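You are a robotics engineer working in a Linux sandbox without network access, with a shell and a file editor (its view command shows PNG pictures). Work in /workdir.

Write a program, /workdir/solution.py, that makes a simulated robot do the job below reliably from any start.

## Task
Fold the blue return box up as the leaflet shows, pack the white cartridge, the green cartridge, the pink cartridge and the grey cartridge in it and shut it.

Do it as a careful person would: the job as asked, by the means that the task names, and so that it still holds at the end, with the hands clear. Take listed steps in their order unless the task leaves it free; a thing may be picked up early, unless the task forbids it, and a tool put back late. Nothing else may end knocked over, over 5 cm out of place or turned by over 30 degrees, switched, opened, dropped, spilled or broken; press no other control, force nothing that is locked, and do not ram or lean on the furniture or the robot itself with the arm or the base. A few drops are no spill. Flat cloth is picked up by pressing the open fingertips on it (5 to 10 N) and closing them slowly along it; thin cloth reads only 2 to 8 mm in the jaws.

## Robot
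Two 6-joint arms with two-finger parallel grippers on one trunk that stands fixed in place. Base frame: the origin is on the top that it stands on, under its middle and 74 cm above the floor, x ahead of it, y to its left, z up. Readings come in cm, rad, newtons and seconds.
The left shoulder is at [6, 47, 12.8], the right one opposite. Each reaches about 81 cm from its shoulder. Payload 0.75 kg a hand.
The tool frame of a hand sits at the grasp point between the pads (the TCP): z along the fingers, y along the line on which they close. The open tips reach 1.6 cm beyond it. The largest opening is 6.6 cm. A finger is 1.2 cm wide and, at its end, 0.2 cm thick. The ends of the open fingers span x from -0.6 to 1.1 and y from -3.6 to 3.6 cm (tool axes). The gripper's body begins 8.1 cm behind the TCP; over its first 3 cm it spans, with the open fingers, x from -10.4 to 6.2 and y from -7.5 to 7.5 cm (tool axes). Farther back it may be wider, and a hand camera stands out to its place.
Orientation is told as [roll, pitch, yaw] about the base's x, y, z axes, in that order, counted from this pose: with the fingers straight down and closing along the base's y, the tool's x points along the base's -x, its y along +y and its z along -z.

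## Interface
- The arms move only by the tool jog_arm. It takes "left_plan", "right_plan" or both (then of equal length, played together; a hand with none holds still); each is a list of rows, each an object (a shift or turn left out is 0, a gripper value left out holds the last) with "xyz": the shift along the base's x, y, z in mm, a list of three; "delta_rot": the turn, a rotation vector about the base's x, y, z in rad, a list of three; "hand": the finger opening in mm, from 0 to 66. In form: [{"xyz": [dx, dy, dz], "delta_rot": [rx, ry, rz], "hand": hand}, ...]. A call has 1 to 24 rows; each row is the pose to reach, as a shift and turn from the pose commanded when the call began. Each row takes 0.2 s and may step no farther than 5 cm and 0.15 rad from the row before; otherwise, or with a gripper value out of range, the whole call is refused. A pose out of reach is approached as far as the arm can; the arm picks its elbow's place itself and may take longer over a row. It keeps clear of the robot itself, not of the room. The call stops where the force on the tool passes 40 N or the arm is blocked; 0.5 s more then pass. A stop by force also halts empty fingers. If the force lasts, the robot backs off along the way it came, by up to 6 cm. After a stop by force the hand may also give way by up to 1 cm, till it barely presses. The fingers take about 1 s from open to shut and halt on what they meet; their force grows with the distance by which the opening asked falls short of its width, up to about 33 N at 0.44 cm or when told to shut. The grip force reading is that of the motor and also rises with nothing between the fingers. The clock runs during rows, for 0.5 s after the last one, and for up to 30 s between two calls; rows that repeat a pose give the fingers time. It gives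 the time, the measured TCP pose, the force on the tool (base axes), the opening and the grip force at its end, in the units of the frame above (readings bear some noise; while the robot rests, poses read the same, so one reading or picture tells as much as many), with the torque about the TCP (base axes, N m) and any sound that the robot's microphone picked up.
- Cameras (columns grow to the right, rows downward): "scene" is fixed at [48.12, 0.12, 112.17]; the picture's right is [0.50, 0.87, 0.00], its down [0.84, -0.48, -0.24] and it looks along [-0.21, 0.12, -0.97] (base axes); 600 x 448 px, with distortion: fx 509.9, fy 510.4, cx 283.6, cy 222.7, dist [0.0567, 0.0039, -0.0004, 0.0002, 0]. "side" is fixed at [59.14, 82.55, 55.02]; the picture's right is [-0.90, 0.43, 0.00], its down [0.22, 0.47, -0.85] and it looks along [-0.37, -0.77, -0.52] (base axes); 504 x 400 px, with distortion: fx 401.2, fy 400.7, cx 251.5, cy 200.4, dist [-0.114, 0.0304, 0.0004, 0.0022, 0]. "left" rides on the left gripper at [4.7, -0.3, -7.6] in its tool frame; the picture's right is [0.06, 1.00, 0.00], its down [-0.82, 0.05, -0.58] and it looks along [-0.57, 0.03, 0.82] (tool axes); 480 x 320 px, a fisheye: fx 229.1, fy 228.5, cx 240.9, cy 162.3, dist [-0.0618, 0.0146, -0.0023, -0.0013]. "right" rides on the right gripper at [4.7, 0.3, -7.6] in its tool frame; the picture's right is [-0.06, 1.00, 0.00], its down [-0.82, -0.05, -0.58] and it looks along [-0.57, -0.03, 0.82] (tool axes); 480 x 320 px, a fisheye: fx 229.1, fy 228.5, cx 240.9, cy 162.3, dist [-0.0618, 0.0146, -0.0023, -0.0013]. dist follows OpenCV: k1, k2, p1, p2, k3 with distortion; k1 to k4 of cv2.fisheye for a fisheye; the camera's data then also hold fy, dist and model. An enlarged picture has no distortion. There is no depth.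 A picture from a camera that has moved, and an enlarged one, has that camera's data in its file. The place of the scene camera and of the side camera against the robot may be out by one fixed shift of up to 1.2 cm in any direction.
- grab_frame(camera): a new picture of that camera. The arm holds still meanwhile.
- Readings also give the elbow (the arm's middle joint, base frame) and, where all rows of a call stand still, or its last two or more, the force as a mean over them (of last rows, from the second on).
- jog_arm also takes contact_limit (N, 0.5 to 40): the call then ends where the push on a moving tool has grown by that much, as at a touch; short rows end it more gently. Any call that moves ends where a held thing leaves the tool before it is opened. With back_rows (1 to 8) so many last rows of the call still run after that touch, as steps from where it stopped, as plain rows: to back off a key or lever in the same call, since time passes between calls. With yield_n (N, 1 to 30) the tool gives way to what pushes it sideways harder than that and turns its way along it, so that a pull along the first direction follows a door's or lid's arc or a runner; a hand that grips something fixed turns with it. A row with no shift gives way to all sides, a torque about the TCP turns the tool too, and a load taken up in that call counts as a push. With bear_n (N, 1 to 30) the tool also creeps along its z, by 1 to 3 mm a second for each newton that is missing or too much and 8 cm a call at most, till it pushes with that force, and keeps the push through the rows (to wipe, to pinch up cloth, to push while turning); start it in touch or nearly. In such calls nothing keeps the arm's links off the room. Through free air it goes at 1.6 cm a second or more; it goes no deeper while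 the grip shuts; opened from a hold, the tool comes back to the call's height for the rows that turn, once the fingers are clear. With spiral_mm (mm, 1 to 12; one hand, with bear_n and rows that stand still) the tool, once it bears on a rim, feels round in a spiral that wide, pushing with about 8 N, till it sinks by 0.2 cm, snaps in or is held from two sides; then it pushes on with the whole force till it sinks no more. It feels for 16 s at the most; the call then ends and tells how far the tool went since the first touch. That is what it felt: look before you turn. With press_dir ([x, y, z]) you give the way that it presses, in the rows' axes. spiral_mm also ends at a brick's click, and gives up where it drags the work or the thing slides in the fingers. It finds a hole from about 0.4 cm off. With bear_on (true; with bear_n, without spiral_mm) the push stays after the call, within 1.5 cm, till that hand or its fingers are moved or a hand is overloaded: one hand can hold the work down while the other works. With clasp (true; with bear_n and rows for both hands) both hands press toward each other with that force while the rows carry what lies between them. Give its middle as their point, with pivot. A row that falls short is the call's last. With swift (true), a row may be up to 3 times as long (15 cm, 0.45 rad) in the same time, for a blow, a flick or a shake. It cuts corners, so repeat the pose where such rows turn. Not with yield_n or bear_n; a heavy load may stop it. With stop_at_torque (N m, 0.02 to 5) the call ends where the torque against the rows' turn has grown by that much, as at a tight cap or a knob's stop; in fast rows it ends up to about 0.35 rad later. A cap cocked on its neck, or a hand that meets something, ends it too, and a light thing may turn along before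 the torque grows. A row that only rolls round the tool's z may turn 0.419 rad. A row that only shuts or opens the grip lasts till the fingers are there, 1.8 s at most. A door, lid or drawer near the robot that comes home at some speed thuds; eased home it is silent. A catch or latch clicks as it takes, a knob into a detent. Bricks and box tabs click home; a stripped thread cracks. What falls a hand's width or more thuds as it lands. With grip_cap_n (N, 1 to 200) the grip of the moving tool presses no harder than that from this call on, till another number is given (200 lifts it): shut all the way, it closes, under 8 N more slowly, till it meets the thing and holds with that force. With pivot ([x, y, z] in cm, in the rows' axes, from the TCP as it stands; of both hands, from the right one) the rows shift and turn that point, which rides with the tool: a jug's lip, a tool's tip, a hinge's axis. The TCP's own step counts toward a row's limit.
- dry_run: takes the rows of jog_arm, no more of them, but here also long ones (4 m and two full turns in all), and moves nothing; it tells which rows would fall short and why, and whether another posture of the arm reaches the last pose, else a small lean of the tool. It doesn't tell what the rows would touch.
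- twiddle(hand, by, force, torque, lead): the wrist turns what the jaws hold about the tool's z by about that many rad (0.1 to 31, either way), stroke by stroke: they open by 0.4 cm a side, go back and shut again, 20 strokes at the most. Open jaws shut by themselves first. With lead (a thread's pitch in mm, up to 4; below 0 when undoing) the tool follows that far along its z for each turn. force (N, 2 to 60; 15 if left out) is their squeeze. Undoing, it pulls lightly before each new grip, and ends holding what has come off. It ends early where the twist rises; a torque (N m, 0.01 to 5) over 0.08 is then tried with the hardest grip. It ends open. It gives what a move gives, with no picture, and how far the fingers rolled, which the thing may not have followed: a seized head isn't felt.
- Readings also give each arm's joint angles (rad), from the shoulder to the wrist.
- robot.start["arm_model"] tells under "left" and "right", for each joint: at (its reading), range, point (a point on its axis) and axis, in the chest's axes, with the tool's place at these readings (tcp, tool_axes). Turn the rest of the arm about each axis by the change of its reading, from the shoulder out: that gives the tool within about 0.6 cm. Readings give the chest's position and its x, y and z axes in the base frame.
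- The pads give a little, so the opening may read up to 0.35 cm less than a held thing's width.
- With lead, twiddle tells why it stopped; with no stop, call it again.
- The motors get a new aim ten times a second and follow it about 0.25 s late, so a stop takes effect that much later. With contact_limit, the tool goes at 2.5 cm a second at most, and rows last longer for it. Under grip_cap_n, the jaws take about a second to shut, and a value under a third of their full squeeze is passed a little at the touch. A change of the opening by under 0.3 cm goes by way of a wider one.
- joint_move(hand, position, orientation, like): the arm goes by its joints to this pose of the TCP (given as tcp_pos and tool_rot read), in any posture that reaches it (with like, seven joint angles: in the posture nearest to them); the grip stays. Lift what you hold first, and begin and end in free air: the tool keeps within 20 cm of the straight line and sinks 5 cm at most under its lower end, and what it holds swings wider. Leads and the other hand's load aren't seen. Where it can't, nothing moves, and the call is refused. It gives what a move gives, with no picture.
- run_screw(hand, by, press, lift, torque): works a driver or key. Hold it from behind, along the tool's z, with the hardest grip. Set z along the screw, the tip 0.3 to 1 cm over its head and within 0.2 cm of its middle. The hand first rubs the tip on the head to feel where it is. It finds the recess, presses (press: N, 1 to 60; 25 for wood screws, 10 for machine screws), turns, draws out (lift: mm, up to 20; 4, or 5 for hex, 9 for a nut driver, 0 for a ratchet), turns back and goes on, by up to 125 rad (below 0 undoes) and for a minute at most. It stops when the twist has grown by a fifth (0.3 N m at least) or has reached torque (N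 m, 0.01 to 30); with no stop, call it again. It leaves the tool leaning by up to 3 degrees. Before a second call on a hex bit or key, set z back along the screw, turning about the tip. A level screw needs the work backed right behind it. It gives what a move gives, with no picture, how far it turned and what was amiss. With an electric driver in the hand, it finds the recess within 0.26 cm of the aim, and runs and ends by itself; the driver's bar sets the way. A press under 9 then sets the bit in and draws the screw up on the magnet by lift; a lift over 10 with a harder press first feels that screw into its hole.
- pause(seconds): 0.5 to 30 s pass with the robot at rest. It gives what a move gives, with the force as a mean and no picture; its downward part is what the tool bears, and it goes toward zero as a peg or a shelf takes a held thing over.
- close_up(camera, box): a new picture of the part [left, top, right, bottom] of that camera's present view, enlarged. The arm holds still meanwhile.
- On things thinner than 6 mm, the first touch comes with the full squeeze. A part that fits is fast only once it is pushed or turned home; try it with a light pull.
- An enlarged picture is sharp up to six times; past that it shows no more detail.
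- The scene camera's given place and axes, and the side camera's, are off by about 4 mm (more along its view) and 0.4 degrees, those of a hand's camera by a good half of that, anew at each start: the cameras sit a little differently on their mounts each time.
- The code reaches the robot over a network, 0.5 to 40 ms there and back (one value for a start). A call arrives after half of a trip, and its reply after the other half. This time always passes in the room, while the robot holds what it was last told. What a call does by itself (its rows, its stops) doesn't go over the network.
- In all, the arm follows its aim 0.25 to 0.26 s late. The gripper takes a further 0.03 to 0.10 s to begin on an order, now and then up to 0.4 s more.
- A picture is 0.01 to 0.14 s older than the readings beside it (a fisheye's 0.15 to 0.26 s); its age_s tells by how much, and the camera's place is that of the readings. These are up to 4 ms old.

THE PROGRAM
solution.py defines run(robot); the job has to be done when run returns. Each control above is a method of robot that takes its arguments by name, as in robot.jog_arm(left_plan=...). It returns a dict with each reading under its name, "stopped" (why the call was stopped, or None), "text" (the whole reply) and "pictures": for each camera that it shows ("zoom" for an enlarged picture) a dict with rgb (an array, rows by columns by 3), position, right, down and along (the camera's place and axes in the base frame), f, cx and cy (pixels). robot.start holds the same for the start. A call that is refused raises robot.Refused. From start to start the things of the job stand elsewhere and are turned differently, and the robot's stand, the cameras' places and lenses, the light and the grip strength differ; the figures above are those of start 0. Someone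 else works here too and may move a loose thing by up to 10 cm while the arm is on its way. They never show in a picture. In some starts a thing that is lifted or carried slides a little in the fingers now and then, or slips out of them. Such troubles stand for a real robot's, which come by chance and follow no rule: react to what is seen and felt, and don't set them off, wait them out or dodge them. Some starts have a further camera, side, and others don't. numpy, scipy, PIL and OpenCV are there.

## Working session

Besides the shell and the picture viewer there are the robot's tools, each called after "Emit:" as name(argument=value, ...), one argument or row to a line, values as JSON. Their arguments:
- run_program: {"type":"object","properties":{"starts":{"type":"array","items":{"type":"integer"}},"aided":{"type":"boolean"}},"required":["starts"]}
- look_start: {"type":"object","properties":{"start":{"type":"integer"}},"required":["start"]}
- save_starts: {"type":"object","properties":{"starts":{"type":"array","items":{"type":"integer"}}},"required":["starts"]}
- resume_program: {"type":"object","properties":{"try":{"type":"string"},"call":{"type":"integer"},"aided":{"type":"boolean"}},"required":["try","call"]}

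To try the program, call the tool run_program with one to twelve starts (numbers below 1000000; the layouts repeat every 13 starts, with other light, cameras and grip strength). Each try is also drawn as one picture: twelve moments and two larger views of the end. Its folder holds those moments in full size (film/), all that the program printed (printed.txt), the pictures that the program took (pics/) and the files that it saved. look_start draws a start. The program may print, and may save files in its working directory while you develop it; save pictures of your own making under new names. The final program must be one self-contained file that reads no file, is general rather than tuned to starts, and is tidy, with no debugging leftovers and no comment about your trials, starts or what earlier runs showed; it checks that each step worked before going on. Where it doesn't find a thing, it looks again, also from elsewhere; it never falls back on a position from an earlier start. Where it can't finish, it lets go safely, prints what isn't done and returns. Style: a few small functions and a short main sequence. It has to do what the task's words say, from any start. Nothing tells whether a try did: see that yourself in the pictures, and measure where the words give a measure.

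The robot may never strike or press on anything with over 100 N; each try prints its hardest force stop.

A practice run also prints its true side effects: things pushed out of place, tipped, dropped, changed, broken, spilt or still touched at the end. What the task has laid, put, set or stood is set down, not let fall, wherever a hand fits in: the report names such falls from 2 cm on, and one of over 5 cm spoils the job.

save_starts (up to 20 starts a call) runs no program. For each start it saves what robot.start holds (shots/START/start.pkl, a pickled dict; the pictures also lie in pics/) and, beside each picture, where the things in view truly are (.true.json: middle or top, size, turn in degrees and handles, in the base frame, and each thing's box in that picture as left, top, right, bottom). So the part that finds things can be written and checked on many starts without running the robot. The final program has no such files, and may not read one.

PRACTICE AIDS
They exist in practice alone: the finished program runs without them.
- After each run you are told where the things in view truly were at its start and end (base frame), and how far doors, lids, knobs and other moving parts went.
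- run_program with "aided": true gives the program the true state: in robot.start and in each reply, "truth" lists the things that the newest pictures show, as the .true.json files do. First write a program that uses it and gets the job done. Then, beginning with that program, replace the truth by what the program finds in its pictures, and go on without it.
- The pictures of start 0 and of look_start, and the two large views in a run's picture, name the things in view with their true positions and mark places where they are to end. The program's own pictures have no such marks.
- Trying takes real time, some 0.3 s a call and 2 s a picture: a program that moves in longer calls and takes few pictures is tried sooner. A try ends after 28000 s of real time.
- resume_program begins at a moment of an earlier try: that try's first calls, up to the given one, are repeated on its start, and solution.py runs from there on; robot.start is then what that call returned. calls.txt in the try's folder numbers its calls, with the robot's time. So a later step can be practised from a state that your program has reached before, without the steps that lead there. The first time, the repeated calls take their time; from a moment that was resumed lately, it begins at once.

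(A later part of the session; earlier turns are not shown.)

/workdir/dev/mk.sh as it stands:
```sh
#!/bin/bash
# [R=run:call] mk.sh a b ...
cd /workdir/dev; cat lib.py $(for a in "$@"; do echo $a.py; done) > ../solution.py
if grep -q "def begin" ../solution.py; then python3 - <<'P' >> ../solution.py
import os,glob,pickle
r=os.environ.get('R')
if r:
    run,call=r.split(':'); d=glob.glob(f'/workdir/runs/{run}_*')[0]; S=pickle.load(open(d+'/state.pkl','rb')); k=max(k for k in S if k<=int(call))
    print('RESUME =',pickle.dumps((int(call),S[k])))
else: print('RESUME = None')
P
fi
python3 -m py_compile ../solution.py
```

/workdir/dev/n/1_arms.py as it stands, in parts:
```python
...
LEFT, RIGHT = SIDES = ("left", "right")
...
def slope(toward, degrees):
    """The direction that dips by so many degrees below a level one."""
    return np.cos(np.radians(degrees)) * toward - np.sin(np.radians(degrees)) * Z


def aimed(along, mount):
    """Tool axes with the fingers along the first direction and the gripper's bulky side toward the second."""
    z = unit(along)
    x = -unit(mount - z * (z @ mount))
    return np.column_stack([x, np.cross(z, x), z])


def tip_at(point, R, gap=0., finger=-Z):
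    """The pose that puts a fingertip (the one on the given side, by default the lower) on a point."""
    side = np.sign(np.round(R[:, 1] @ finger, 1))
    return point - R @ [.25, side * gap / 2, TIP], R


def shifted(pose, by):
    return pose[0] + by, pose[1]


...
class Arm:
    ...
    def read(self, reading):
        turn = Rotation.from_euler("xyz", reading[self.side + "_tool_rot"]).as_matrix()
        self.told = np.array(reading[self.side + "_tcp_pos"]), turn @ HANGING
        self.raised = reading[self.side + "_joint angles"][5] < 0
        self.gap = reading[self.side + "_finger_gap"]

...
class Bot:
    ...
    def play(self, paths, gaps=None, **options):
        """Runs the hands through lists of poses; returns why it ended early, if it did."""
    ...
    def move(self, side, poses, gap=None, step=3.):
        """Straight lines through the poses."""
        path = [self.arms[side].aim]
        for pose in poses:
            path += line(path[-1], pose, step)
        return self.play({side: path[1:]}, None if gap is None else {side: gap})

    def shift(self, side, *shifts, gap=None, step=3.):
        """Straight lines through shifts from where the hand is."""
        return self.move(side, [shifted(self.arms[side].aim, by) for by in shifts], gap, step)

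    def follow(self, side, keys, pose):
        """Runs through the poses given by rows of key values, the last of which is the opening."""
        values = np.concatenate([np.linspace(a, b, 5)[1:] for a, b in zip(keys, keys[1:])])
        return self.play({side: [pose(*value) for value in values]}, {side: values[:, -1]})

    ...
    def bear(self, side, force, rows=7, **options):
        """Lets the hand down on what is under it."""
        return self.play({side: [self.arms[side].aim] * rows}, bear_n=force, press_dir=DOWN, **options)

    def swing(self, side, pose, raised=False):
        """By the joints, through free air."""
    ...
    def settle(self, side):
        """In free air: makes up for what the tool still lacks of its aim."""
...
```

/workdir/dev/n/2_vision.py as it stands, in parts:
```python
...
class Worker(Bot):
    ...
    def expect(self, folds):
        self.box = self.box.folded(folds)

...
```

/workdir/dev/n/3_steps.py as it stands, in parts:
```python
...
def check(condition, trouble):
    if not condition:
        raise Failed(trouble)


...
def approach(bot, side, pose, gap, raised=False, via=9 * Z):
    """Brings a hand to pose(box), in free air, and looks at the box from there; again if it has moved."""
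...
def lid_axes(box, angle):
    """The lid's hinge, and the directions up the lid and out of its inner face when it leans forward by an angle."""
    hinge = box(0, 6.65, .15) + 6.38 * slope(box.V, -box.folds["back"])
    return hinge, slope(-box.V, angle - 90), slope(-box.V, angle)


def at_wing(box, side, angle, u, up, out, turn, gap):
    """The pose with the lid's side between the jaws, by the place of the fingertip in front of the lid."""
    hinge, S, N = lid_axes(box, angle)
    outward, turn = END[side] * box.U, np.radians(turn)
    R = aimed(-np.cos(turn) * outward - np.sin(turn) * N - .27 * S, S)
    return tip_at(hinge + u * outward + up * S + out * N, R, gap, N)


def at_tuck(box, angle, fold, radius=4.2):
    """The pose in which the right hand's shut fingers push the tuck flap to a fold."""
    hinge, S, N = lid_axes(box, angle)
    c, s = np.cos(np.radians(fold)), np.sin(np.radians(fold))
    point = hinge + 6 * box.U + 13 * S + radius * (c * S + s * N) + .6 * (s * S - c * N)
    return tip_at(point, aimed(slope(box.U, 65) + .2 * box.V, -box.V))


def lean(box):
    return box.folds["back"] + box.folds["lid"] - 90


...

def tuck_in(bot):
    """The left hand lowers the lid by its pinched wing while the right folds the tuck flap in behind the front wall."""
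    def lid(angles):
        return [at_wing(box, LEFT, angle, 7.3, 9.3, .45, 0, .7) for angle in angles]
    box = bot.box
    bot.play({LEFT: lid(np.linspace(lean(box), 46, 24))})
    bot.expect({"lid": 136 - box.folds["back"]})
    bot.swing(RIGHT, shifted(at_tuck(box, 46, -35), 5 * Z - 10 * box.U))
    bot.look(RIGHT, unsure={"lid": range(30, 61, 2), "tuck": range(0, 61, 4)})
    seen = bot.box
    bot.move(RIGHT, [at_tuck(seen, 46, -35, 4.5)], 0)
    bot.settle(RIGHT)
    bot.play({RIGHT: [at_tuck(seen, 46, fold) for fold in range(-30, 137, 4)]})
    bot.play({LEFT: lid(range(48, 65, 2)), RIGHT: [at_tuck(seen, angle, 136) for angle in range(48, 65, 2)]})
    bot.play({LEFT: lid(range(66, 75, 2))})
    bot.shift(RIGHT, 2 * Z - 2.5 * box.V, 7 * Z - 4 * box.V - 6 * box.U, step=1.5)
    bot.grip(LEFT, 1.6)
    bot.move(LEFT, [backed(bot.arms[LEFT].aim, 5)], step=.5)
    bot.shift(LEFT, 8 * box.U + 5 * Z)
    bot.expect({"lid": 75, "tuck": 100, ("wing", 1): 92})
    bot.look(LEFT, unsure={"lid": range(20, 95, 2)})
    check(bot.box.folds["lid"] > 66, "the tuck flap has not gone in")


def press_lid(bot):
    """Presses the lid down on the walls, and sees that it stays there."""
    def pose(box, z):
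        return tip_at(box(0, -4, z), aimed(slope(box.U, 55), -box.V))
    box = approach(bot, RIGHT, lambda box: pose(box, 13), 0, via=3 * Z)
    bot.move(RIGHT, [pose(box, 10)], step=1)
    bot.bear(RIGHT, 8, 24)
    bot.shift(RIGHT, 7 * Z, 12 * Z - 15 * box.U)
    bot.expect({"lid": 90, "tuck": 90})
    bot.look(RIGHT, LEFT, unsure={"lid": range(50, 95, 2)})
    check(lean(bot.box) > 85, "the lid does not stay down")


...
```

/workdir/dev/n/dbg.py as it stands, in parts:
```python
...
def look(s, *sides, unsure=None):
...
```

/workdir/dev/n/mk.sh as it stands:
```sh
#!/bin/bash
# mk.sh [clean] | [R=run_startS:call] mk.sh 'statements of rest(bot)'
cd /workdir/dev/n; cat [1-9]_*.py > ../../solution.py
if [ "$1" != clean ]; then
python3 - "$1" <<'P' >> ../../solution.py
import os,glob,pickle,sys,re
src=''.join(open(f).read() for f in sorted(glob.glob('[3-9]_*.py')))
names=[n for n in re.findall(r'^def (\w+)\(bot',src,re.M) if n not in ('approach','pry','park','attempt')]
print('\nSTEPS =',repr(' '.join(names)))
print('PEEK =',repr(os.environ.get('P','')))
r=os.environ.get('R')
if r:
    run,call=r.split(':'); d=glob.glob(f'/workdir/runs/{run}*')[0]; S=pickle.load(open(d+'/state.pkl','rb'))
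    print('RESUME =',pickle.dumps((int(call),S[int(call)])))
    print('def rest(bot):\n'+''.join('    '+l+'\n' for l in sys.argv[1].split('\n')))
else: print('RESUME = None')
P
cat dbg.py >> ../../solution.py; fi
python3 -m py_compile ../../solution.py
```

```bash
cd /workdir; dev/n/lg.sh 072 640; ls runs/072_start0 runs/072_start0/pics | tail -30
```

```text
641 look [28.3 -3.8 89.4] 
642 bear 14 r tip [-2.4 -6.6 3.3] F [2 3 18] gap 0.2
642 >> pinch_wing['left'] t 807
643 look [28.4 -3.7 89.4] B=90/91 L=-0
655 peek [0.1 0.1 -0.6] l tip [7.3 6.7 15.1] F [9 -9 -6] gap 0.9 w+=168
657 peek [0.1 0.2 -0.6] l tip [7.3 6.7 15.1] F [8 -9 -1] gap 0.58 w+=172
657 grip 0.0 l tip [7.3 6.7 15.1] F [8 -9 -1] gap 0.58
657 >> release['right'] t 828
659 grip 4.0 r tip [-2.8 -6.5 3.5] F [-6 -7 -2] gap 3.98
660 >> tuck_in[] t 833
662 peek [0.2 0.1 -1.6] l tip [7.2 0.1 12.6] F [-10 6 4] gap 0.59 L=42
666 look r [28.8 -4 87.9] err [0.1 -0.5 -0.1] L=38/42 T=17/-0 w+=170/172
668 peek [0 0.6 0.1] r tip [5.7 -2.7 19.7] F [-11 -15 -7] gap 0.0
674 peek [-1 0.6 -1.9] r tip [5.3 -4.1 11.8] F [19 14 3] gap 0.0 T=113 L=48
674 lag [-0.7 -0.8 0.4] r tip [5.3 -4.1 11.8] F [19 14 3] gap 0.0
676 peek [-1.1 0.5 -1.9] l tip [7.4 -0.3 10.2] F [-14 6 6] gap 0.6 r tip [5.1 -4.9 8.4] F [8 4 6] gap 0.0 T=117 L=63
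676 lag [-0.3 0.9 -0.3] l tip [7.4 -0.3 10.2] F [-14 6 6] gap 0.6
676 lag [-0.9 -0.7 0.3] r tip [5.1 -4.9 8.4] F [8 4 6] gap 0.0
678 peek [-1.5 0.5 -3.9] l tip [7.3 -0.5 9.1] F [-16 7 11] gap 0.61 T=109 L=71
678 lag [-0.5 1.2 0.1] l tip [7.3 -0.5 9.1] F [-16 7 11] gap 0.61
680 peek [-0.5 0.7 -2.9] r tip [-0 -8.4 15.1] F [14 13 2] gap 0.0 T=103
682 peek [-0.5 0.7 -2.9] l tip [7.5 -1.5 9.4] F [-0 0 3] gap 1.54 L=66 w+=158
682 grip 1.6 l tip [7.5 -1.5 9.4] F [-0 0 3] gap 1.54
684 peek [0.8 4.9 -1.9] l tip [12.4 -2.8 9.2] F [8 -9 -0] gap 1.62 w+=151
686 peek [1.5 12.8 -15.9] l tip [20.5 -2.5 13.8] F [10 -5 -1] gap 1.93 T=64 L=37 w+=167
689 look l [28.8 9.5 72.4] err [-0.9 0.6 0.4] L=30/39 T=100/64 w+=92/164
689 FAILED tuck_in the tuck flap has not gone in
689 FAILED shut the tuck flap has not gone in
713_scene.json
713_scene.png
715_scene.json
715_scene.png
720_scene.json
720_scene.png
723_right.json
723_right.png
724_zoom.json
724_zoom.png
726_scene.json
726_scene.png
732_scene.json
732_scene.png
734_scene.json
734_scene.png
736_scene.json
736_scene.png
738_scene.json
738_scene.png
740_scene.json
740_scene.png
742_scene.json
742_scene.png
744_scene.json
744_scene.png
746_left.json
746_left.png
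747_zoom.json
747_zoom.png
```

```bash
cd /workdir; cat dev/m.py; ls runs/072_start0 runs/072_start0/film; python3 - <<'P'
import cv2,numpy as np
ims=[]
for n in (732,734,736,738,740,742):
    im=cv2.imread(f'runs/072_start0/pics/{n}_scene.png')
    ims.append(cv2.resize(im[90:290,140:400],None,fx=2.2,fy=2.2,interpolation=cv2.INTER_CUBIC))
cv2.imwrite('view/a.png',np.vstack([np.hstack(ims[:3]),np.hstack(ims[3:])]))
P
```

```text
#!/usr/bin/env python3
# m.py [run-prefix|last] cols size pattern...   -> view/a.png
import sys,glob,os,cv2
sys.path.insert(0,'/workdir/dev')
from util import mont
r=sys.argv[1]
d=sorted(glob.glob('/workdir/runs/*'),key=lambda s:int(os.path.basename(s).split('_')[0]))[-1] if r=='last' else glob.glob(f'/workdir/runs/{r}_*')[0]
cols,size=int(sys.argv[2]),int(sys.argv[3])
fs=[]
for p in sys.argv[4:]:
    fs+=sorted(glob.glob(f'{d}/{p}.png' if '/' in p else f'{d}/pics/{p}.png'))
cv2.imwrite(os.environ.get('O','/workdir/view/a.png'),mont([cv2.imread(f) for f in fs],cols,size or None,[os.path.basename(f)[:-4] for f in fs]))
print(d,len(fs))
runs/072_start0:
calls.txt
film
film.png
log.txt
looks.pkl
pics
printed.txt
solution.py
state.pkl

runs/072_start0/film:
00_458s.png
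01_508s.png
02_597s.png
03_664s.png
04_772s.png
05_774s.png
06_823s.png
07_828s.png
08_856s.png
09_861s.png
10_869s.png
11_872s.png
```

View /workdir/view/a.png

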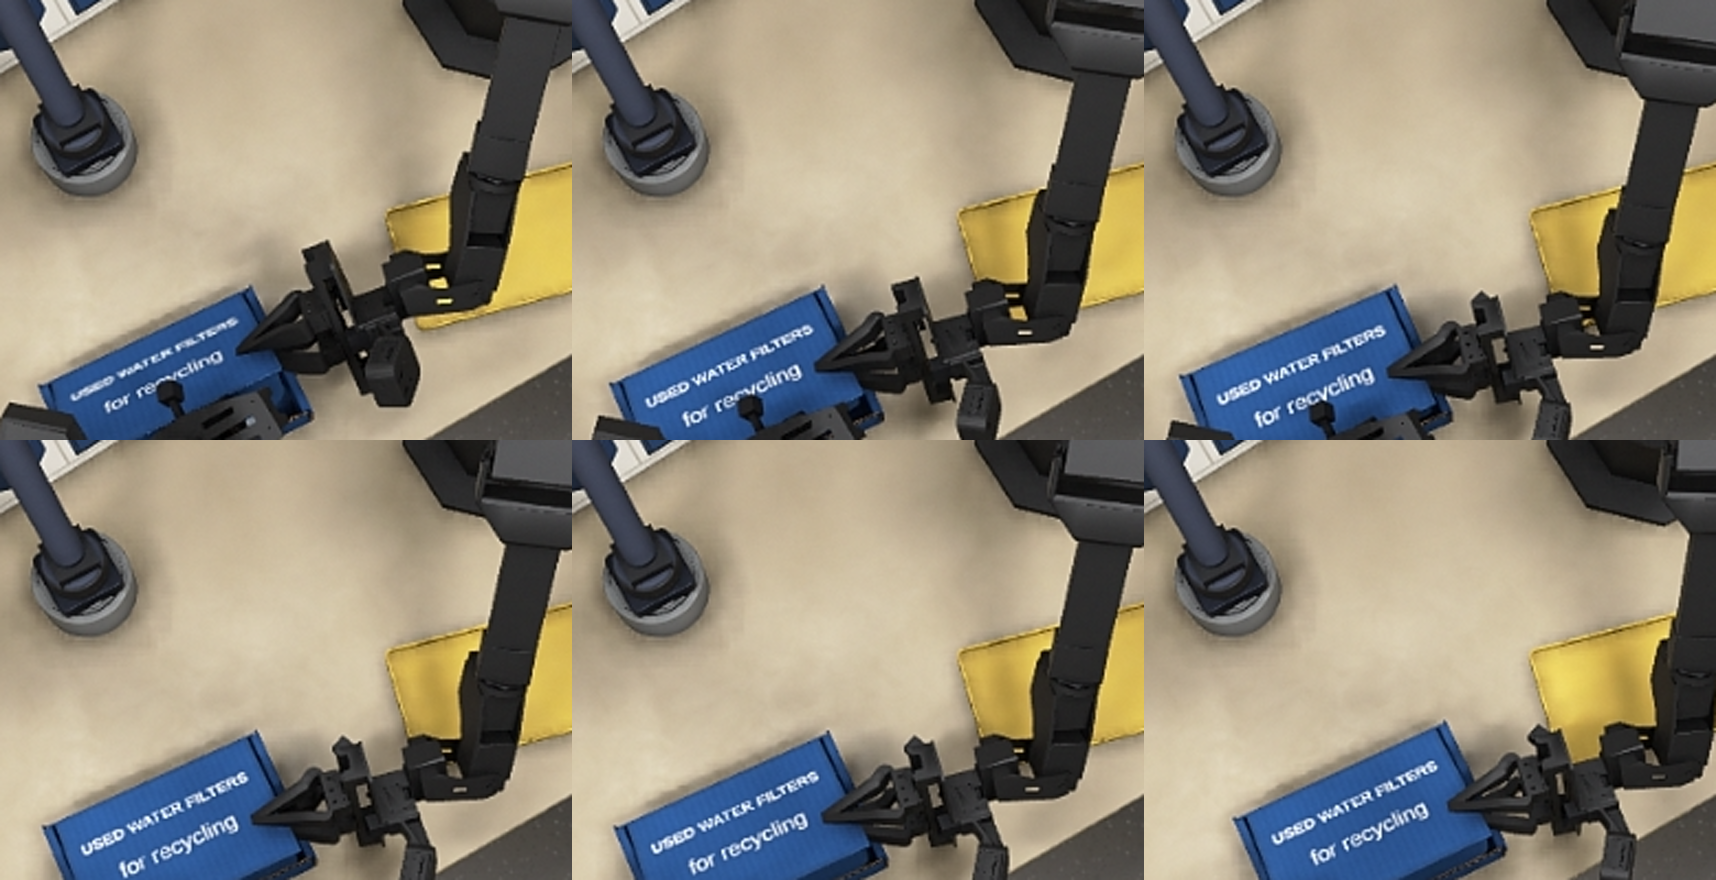

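```bash
cd /workdir; python3 - <<'P'
import re
p='dev/n/3_steps.py'; s=open(p).read()
a=s.index('def at_tuck('); b=s.index('def lean(')
s=s[:a]+'''def at_tuck(box, angle, fold):
    """The pose in which the right hand's shut fingers push the tuck flap to a fold, above the front wall."""
    hinge, S, N = lid_axes(box, angle)
    crease, c, s = hinge + 6 * box.U + 13 * S, np.cos(np.radians(fold)), np.sin(np.radians(fold))
    point = crease + min(4.2, crease[2] - 7.9) * (c * S + s * N) + .6 * (s * S - c * N)
    return tip_at(point, aimed(.45 * box.U + .45 * box.V - .77 * Z, -box.V))


'''+s[b:]
a=s.index('def tuck_in('); b=s.index('def press_lid(')
s=s[:a]+'''def tuck_in(bot):
    """The left hand lowers the lid by its pinched wing while the right folds the tuck flap in behind the front wall."""
    def lid(angles):
        return [at_wing(box, LEFT, angle, 7.3, 9.3, .45, 0, .7) for angle in angles]
    box, angles = bot.box, range(48, 73, 2)
    bot.play({LEFT: lid(np.linspace(lean(box), 46, 24))})
    bot.swing(RIGHT, shifted(at_tuck(box, 46, -35), 5 * Z - 10 * box.U))
    bot.move(RIGHT, [at_tuck(box, 46, -35)], 0)
    bot.settle(RIGHT)
    bot.play({RIGHT: [at_tuck(box, 46, fold) for fold in range(-30, 133, 4)]})
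    bot.play({LEFT: lid(angles), RIGHT: [at_tuck(box, angle, min(132, 188 - angle)) for angle in angles]})
    bot.shift(RIGHT, 2 * Z - 2.5 * box.V, 7 * Z - 4 * box.V - 6 * box.U, 9 * Z - 20 * box.U, step=1.5)
    bot.play({LEFT: lid([73, 74, 75])})
    bot.expect({"lid": 164 - box.folds["back"], "tuck": 100})


def leave_lid(bot):
    """The right hand holds the box down by its end wall while the left draws its fingers out from under the lid."""
    def pose(box, u, z):
        return tip_at(box(u, -3.5, z), aimed(slope(box.U, 20), Z))
    box = approach(bot, RIGHT, lambda box: pose(box, -14, 8.2), 0, True, 4 * Z - 3 * Y)
    bot.move(RIGHT, [pose(box, -9.7, 8)], step=1)
    bot.bear(RIGHT, 7, bear_on=True)
    keys = [(7.3, 9.3, .45, 0, .7), (7.6, 9.3, 1.1, -10, 1.4), (8, 9.3, 1.7, -20, 2), (10.5, 9.3, 1.7, -20, 2),
            (15, 9.3, 1.2, -20, 2)]
    bot.follow(LEFT, keys, lambda *key: at_wing(box, LEFT, 75, *key))
    bot.shift(LEFT, 5 * box.U + 5 * Z)
    bot.shift(RIGHT, .7 * Z, Z - 4 * box.U, 6 * Z - 8 * box.U, step=1)
    bot.expect({("wing", 1): 92})
    bot.look(LEFT, RIGHT, unsure={"lid": range(20, 95, 2)})
    check(bot.box.folds["lid"] > 64, "the tuck flap has not gone in")


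'''+s[b:]
s=s.replace("    tuck_in(bot)\n","    tuck_in(bot)\n    leave_lid(bot)\n")
open(p,'w').write(s)
P
P="tuck leave_lid press_lid" R=072_start0:660 dev/n/mk.sh $'tuck_in(bot)\nleave_lid(bot)\nattempt(press_lid, bot)'
```

```text
(no output)
```

Emit:
resume_program(
  try="072_start0",
  call=718,
  aided=true,
)

```text
refused: call: 1 to 689 in that try
```

Emit:
resume_program(
  try="072_start0",
  call=660,
  aided=true,
)

```text
start 0: the program ran to its end; ended at 885 s after 41 calls; force stops 0; side effects: none; picture: runs/073_start0/film.png
truly, at the start (base frame, cm): blue return box middle [26.3, -10.1, 0.2], turned 69.0 degrees; white cartridge middle [33.4, 44.7, 1.5], turned 168.0 degrees; blue return box inside top [26.0, -9.9, 0.3], turned 69.0 degrees; green cartridge middle [31.7, 38.2, 1.5], turned 162.0 degrees; pink cartridge middle [30.0, 31.8, 1.5], turned 168.0 degrees; grey cartridge middle [28.3, 25.3, 1.5], turned 162.0 degrees; blue return box left front ear middle [30.5, -26.1, 0.2], turned to -0.0 degrees (shut 90.0, open 0.0); small filter tray middle [30.8, 35.0, 0.6], turned 165.0 degrees; blue return box left inner wall middle [18.9, -29.6, 0.2], turned to 0.0 degrees (shut 90.0, open 0.0); blue return box left wall top middle [20.1, -26.4, 0.2], turned to 0.0 degrees (shut 90.0, open 0.0); blue return box left outer wall middle [21.3, -23.2, 0.2], turned to 0.0 degrees (shut 90.0, open 0.0); blue return box front wall middle [35.5, -13.6, 0.2], turned to 0.0 degrees (shut 90.0, open 0.0); blue return box left back ear middle [12.5, -19.2, 0.2], turned to 0.0 degrees (shut 90.0, open 0.0); blue return box right inner wall middle [33.8, 9.5, 0.2], turned to 0.0 degrees (shut 90.0, open 0.0)
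truly, at the end (base frame, cm): blue return box middle [31.2, -7.7, 0.2], turned 87.0 degrees; white cartridge middle [27.9, -12.8, 1.4], turned 178.0 degrees; green cartridge middle [27.9, -6.4, 1.4], turned 178.0 degrees; pink cartridge middle [33.3, -9.7, 1.4], turned 177.0 degrees; grey cartridge middle [33.8, -3.2, 1.4], turned 177.0 degrees; blue return box left lid wing middle [30.6, -17.2, 9.6], turned to 93.3 degrees (shut 90.0, open 0.0); blue return box left wall top middle [30.8, -18.2, 6.5], turned to 87.2 degrees (shut 90.0, open 0.0); blue return box left outer wall middle [30.7, -18.5, 3.3], turned to 89.6 degrees (shut 90.0, open 0.0); blue return box left inner wall middle [30.8, -17.8, 3.4], turned to 92.2 degrees (shut 90.0, open 0.0); blue return box right wall top middle [31.7, 2.8, 6.5], turned to 89.8 degrees (shut 90.0, open 0.0); blue return box right lid wing middle [31.4, 1.5, 9.6], turned to 103.3 degrees (shut 90.0, open 0.0); blue return box tuck flap middle [35.8, -7.9, 17.6], turned to 3.7 degrees (shut 90.0, open 0.0); blue return box lid middle [29.2, -7.6, 11.1], turned to 42.9 degrees (shut 90.0, open 0.0); blue return box right outer wall middle [31.7, 3.1, 3.3], turned to 89.6 degrees (shut 90.0, open 0.0); blue return box right inner wall middle [31.7, 2.4, 3.4], turned to 89.5 degrees (shut 90.0, open 0.0); blue return box right front ear middle [35.3, 2.6, 3.1], turned to 89.6 degrees (shut 90.0, open 0.0)
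truly, parts that move: blue return box left front ear turns from 90 (shut) to 0 (open) degrees: -0 at the start, -0 to -0 on the way, -0 at the end; blue return box left inner wall turns from 90 (shut) to 0 (open) degrees: 0 at the start, 0 to 92.7 on the way, 92.2 at the end; blue return box left wall top turns from 90 (shut) to 0 (open) degrees: 0 at the start, 0 to 87.2 on the way, 87.2 at the end; blue return box left outer wall turns from 90 (shut) to 0 (open) degrees: 0 at the start, 0 to 90.3 on the way, 89.6 at the end; blue return box front wall turns from 90 (shut) to 0 (open) degrees: 0 at the start, 0 to 91.2 on the way, 91.1 at the end; blue return box left back ear turns from 90 (shut) to 0 (open) degrees: 0 at the start, 0 to 0 on the way, 0 at the end; blue return box right inner wall turns from 90 (shut) to 0 (open) degrees: 0 at the start, 0 to 89.5 on the way, 89.5 at the end; blue return box left lid wing turns from 90 (shut) to 0 (open) degrees: -0.7 at the start, -0.7 to 172 on the way, 93.3 at the end
FAILED 701 leave_lid[] the tuck flap has not gone in
```

```bash
cd /workdir; dev/n/lg.sh 073 640; ls runs/073_start0/pics | tail -22 | grep png | tr '\n' ' '
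```

```text
661 >> tuck_in[] t 833
663 peek [0.2 0.2 -1.6] l tip [7.2 0.1 12.7] F [-9 5 5] gap 0.6 w+=172 L=42 t+=90 i+=90 o+=90 B=91 fe+=90 w-=93 F=91
666 peek [0.2 0.2 -1.6] r tip [5.7 -2.7 19.4] F [-14 -15 -6] gap 0.0
672 peek [-0.5 0.6 -1.6] 1 r tip [6 -3.2 14.3] F [13 12 14] gap 0.0 L=55 T=8
672 lag [-0.1 0.4 2.9] r tip [6 -3.2 14.3] F [13 12 14] gap 0.0
674 peek [-0.2 0.2 1.4] 3 l tip [7.3 -1.7 9] F [-14 9 10] gap 0.62 r tip [6 -5.6 10.5] F [-13 -12 13] gap 0.0 L=73 T=4
674 lag [-0 0.4 2.6] r tip [6 -5.6 10.5] F [-13 -12 13] gap 0.0
676 peek [1.1 0.4 2.4] r tip [-14.2 -5.9 17.6] F [15 8 1] gap 0.0 t-=87
678 peek [1 0.4 2.4] l tip [7.4 -2.5 8.9] F [-9 9 11] gap 0.63
678 >> leave_lid[] t 862
680 look [29.7 -4.1 91.8] err [0 -0.7 -0.2] be+=90 B=90 L=74/72 T=100/4 fe+=90/90 F=90/91 i+=98/90 o+=90/90 t+=80/90 be-=90 fe-=90 o-=90 i-=91 t-=88/87 w-=93/93 w+=170/17
682 peek [-0 0.7 0.2] r tip [-14.1 -3.1 8.4] F [-10 -3 3] gap 0.0 o-=90 i-=93
686 look r [29.7 -3.4 91.8] o-=90/90 i-=91/93
688 peek [-0 0 0.2] r tip [-9.8 -3.4 7.7] F [-10 -6 4] gap 0.0 w-=98
690 peek [-0 0 0.2] r tip [-9.5 -3.5 7.3] F [-10 -7 12] gap 0.0 w-=106
690 bear 7 r tip [-9.5 -3.5 7.3] F [-10 -7 12] gap 0.0
692 peek [0.1 0.1 0.2] l tip [14.6 -2.4 8.2] F [10 -7 -6] gap 1.98 w+=103 w-=93
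694 peek [0.1 0.1 0.2] l tip [19.5 -2.4 13.2] F [11 -6 -4] gap 1.98 L=43
696 peek [0.9 -3.6 -4.8] r tip [-17.7 -3.6 12.3] F [-2 1 -8] gap 0.0
701 look lr [30.6 -7.3 87.5] err [0.1 -0.3 0.5] B=90/91 L=43/43 w+=92/103
701 FAILED leave_lid the tuck flap has not gone in
742_scene.png 745_right.png 746_zoom.png 748_scene.png 750_scene.png 752_scene.png 754_scene.png 756_scene.png 758_left.png 760_right.png 761_zoom.png 
```

```bash
cd /workdir; ls runs/073_start0/film runs/073_start0/pics | grep png | tr '\n' ' '; python3 - <<'P'
import cv2,glob
im=cv2.imread(sorted(glob.glob('/workdir/runs/073_start0/film/*.png'))[8]); print(im.shape)
P
grep -n "jog_arm\|joint_move" runs/073_start0/calls.txt | sed -n '/^66[0-9]/p;/^67[0-9]/p' | cut -c1-200
```

```text
00_731s.png 01_772s.png 02_833s.png 03_838s.png 04_853s.png 05_857s.png 06_862s.png 07_868s.png 08_875s.png 09_878s.png 10_883s.png 11_885s.png 721_scene.png 723_scene.png 726_scene.png 732_scene.png 734_scene.png 736_scene.png 738_scene.png 740_zoom.png 742_scene.png 745_right.png 746_zoom.png 748_scene.png 750_scene.png 752_scene.png 754_scene.png 756_scene.png 758_left.png 760_right.png 761_zoom.png (400, 640, 3)
660:660 832.6 s jog_arm
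662:662 838.0 s jog_arm
664:664 839.8 s joint_move
665:665 841.2 s jog_arm
667:667 842.1 s jog_arm
668:668 843.1 s jog_arm
669:669 844.0 s jog_arm
670:670 849.4 s jog_arm
671:671 853.4 s jog_arm
673:673 856.8 s jog_arm
675:675 861.2 s jog_arm
677:677 862.3 s jog_arm
679:679 866.8 s joint_move
```

View /workdir/runs/073_start0/film.png

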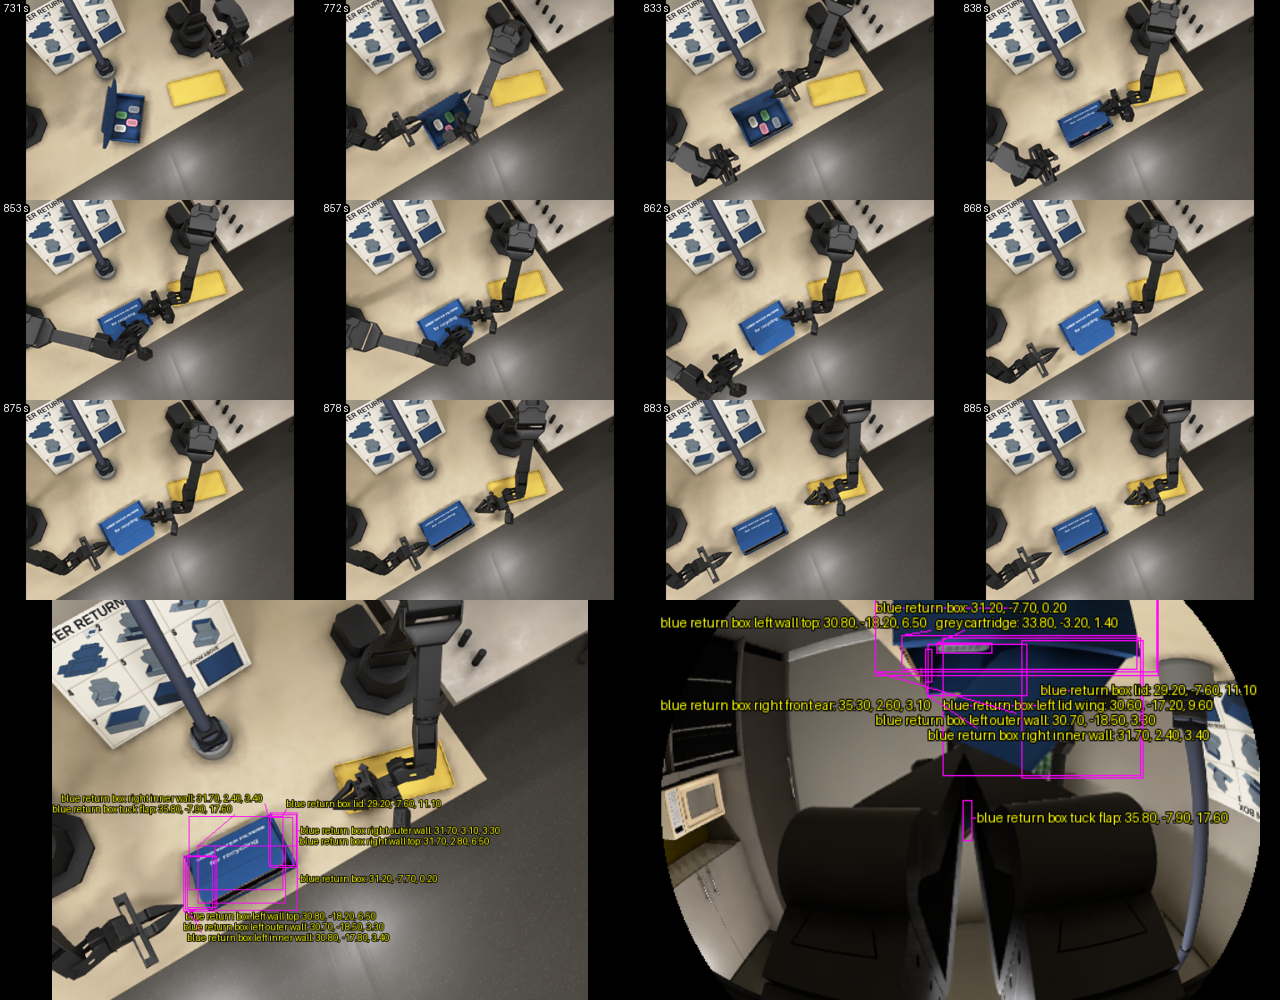

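```bash
cd /workdir; P="x" R=072_start0:660 dev/n/mk.sh $'box=bot.box; D["step"]="x"\nlid=lambda angles: [at_wing(box, LEFT, angle, 7.3, 9.3, .45, 0, .7) for angle in angles]\nbot.play({LEFT: lid(np.linspace(lean(box), 46, 24))})\nbot.swing(RIGHT, shifted(at_tuck(box, 46, -35), 5 * Z - 10 * box.U))\nbot.move(RIGHT, [at_tuck(box, 46, -35)], 0)\nbot.settle(RIGHT)\nfor f in range(-30,133,20):\n    bot.play({RIGHT: [at_tuck(box, 46, fold) for fold in range(f, f+20, 4)]}); log(f+16, state(bot,LEFT), rotvec(bot.arms[LEFT].pose[1]@bot.arms[LEFT].aim[1].T)); bot.call("close_up",camera="side",box=[200,130,340,260])'; python3 - <<'P'
import json,numpy as np
P
```

```text
(no output)
```

Emit:
resume_program(
  try="072_start0",
  call=660,
  aided=true,
)

```text
start 0: the program ran to its end; ended at 860 s after 37 calls; force stops 0; side effects: filter box lid is still touched; filter box flap is still touched; filter box right dust is still touched; picture: runs/074_start0/film.png
truly, at the start (base frame, cm): blue return box middle [26.3, -10.1, 0.2], turned 69.0 degrees; white cartridge middle [33.4, 44.7, 1.5], turned 168.0 degrees; blue return box inside top [26.0, -9.9, 0.3], turned 69.0 degrees; green cartridge middle [31.7, 38.2, 1.5], turned 162.0 degrees; pink cartridge middle [30.0, 31.8, 1.5], turned 168.0 degrees; grey cartridge middle [28.3, 25.3, 1.5], turned 162.0 degrees; blue return box left front ear middle [30.5, -26.1, 0.2], turned to -0.0 degrees (shut 90.0, open 0.0); small filter tray middle [30.8, 35.0, 0.6], turned 165.0 degrees; blue return box left inner wall middle [18.9, -29.6, 0.2], turned to 0.0 degrees (shut 90.0, open 0.0); blue return box left wall top middle [20.1, -26.4, 0.2], turned to 0.0 degrees (shut 90.0, open 0.0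); blue return box left outer wall middle [21.3, -23.2, 0.2], turned to 0.0 degrees (shut 90.0, open 0.0); blue return box front wall middle [35.5, -13.6, 0.2], turned to 0.0 degrees (shut 90.0, open 0.0); blue return box left back ear middle [12.5, -19.2, 0.2], turned to 0.0 degrees (shut 90.0, open 0.0); blue return box right inner wall middle [33.8, 9.5, 0.2], turned to 0.0 degrees (shut 90.0, open 0.0)
truly, at the end (base frame, cm): blue return box middle [27.8, -3.9, 0.2], turned 87.0 degrees; white cartridge middle [24.4, -8.9, 1.4], turned 178.0 degrees; blue return box inside top [27.4, -3.9, 0.3], turned 87.0 degrees; green cartridge middle [24.4, -2.5, 1.4], turned 178.0 degrees; pink cartridge middle [29.9, -5.9, 1.4], turned 177.0 degrees; grey cartridge middle [30.4, 0.6, 1.4], turned 177.0 degrees; blue return box right lid wing middle [27.5, 3.4, 9.8], turned to 172.0 degrees (shut 90.0, open 0.0); blue return box right wall top middle [28.3, 6.6, 6.5], turned to 89.8 degrees (shut 90.0, open 0.0); blue return box tuck flap middle [34.9, -4.3, 14.5], turned to 7.6 degrees (shut 90.0, open 0.0); blue return box right inner wall middle [28.3, 6.2, 3.4], turned to 89.5 degrees (shut 90.0, open 0.0); blue return box right outer wall middle [28.3, 6.9, 3.4], turned to 89.6 degrees (shut 90.0, open 0.0); blue return box lid middle [26.8, -3.9, 9.9], turned to 56.9 degrees (shut 90.0, open 0.0); blue return box front wall middle [34.4, -4.2, 3.3], turned to 91.2 degrees (shut 90.0, open 0.0); blue return box back wall middle [21.2, -3.6, 3.4], turned to 91.2 degrees (shut 90.0, open 0.0); blue return box left lid wing middle [27.7, -13.5, 8.0], turned to 93.3 degrees (shut 90.0, open 0.0); blue return box left wall top middle [27.3, -14.5, 6.5], turned to 86.7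 degrees (shut 90.0, open 0.0)
truly, parts that move: blue return box left front ear turns from 90 (shut) to 0 (open) degrees: -0 at the start, -0 to 89.6 on the way, 89.6 at the end; blue return box left inner wall turns from 90 (shut) to 0 (open) degrees: 0 at the start, 0 to 0 on the way, 0 at the end; blue return box left wall top turns from 90 (shut) to 0 (open) degrees: 0 at the start, 0 to 86.7 on the way, 86.7 at the end; blue return box left outer wall turns from 90 (shut) to 0 (open) degrees: 0 at the start, 0 to 0 on the way, 0 at the end; blue return box front wall turns from 90 (shut) to 0 (open) degrees: 0 at the start, 0 to 91.2 on the way, 91.2 at the end; blue return box left back ear turns from 90 (shut) to 0 (open) degrees: 0 at the start, 0 to 0 on the way, 0 at the end; blue return box right inner wall turns from 90 (shut) to 0 (open) degrees: 0 at the start, 0 to 89.5 on the way, 89.5 at the end; blue return box right lid wing turns from 90 (shut) to 0 (open) degrees: 172 at the start, 172 to 172 on the way, 172 at the end
```

```bash
cd /workdir; dev/n/lg.sh 074 640; python3 dev/m.py 074 5 300 '*_zoom'
```

```text
663 peek [0.2 0.3 -1.6] l tip [7.2 0.1 12.7] F [-10 5 4] gap 0.6 w+=172 L=42 t+=90 i+=90 o+=90 B=91 fe+=90 w-=93 F=91
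666 peek [0.2 0.3 -1.6] r tip [5.7 -2.7 19.4] F [-15 -15 -6] gap 0.0
672 peek [0.3 0.3 -1.6] r tip [6 -4.3 19] F [-18 -16 -7] gap 0.0 T=3
672 -14 l tip [7.2 -0.1 12.7] F [-4 2 3] gap 0.6 [-0 -0 -0.01]
675 peek [0.4 0.4 -1.6] 1 r tip [6.2 -5.2 18.3] F [-21 -18 -5] gap 0.0 L=44 T=9
675 6 l tip [7.3 -0.3 12.5] F [-2 2 2] gap 0.59 [0 0.01 0]
678 peek [0.4 0.5 -1.6] 1 r tip [6.2 -5.9 17.6] F [-9 -5 3] gap 0.0 T=14
678 26 l tip [7.4 -0.5 12.4] F [-0 3 2] gap 0.6 [0.01 0.01 0.01]
681 peek [0.2 0.5 -1.6] 1 r tip [6.3 -6.2 16.7] F [5 7 12] gap 0.0 L=49
681 lag [0.3 0.7 0.7] r tip [6.3 -6.2 16.7] F [5 7 12] gap 0.0
681 46 l tip [7.4 -0.5 12] F [2 1 -1] gap 0.66 [0.01 0.02 0.01]
684 peek [-0.2 0.6 -0.6] 1 r tip [6.2 -6.2 16] F [14 13 13] gap 0.0 L=51 T=16
684 lag [0.2 0.6 1.5] r tip [6.2 -6.2 16] F [14 13 13] gap 0.0
684 66 l tip [7.4 -0.5 11.8] F [1 2 -4] gap 0.67 [0.02 0.03 0.01]
687 peek [-0.4 0.6 -0.6] 2 r tip [6.3 -5.7 15.1] F [14 14 14] gap 0.0 L=53 T=18
687 lag [0.2 0.6 1.9] r tip [6.3 -5.7 15.1] F [14 14 14] gap 0.0
687 86 l tip [7.5 -0.4 11.5] F [2 1 -7] gap 0.71 [0.03 0.03 0.01]
690 peek [-0.6 0.6 -0.6] 2 r tip [6.4 -4.6 14.5] F [11 13 17] gap 0.0 L=55 T=14
690 lag [0.3 0.7 2.4] r tip [6.4 -4.6 14.5] F [11 13 17] gap 0.0
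690 106 l tip [7.5 -0.4 11.3] F [2 -0 -6] gap 0.8 [0.03 0.03 0.01]
693 peek [-0.6 0.7 -0.6] 1 r tip [6.3 -3.4 14] F [12 12 16] gap 0.0 L=57 T=7
693 lag [0.3 0.5 2.4] r tip [6.3 -3.4 14] F [12 12 16] gap 0.0
693 126 l tip [7.5 -0.2 11.1] F [1 0 -8] gap 0.81 [0.04 0.03 -0]
696 peek [-1.4 0.5 -2.6] r tip [6 -2.8 13.8] F [16 12 17] gap 0.0
696 lag [-0 -0.3 2.5] r tip [6 -2.8 13.8] F [16 12 17] gap 0.0
696 146 l tip [7.3 0.4 11] F [-3 -1 -7] gap 0.8 [0.04 0.03 -0.02]
/workdir/runs/074_start0 9
```

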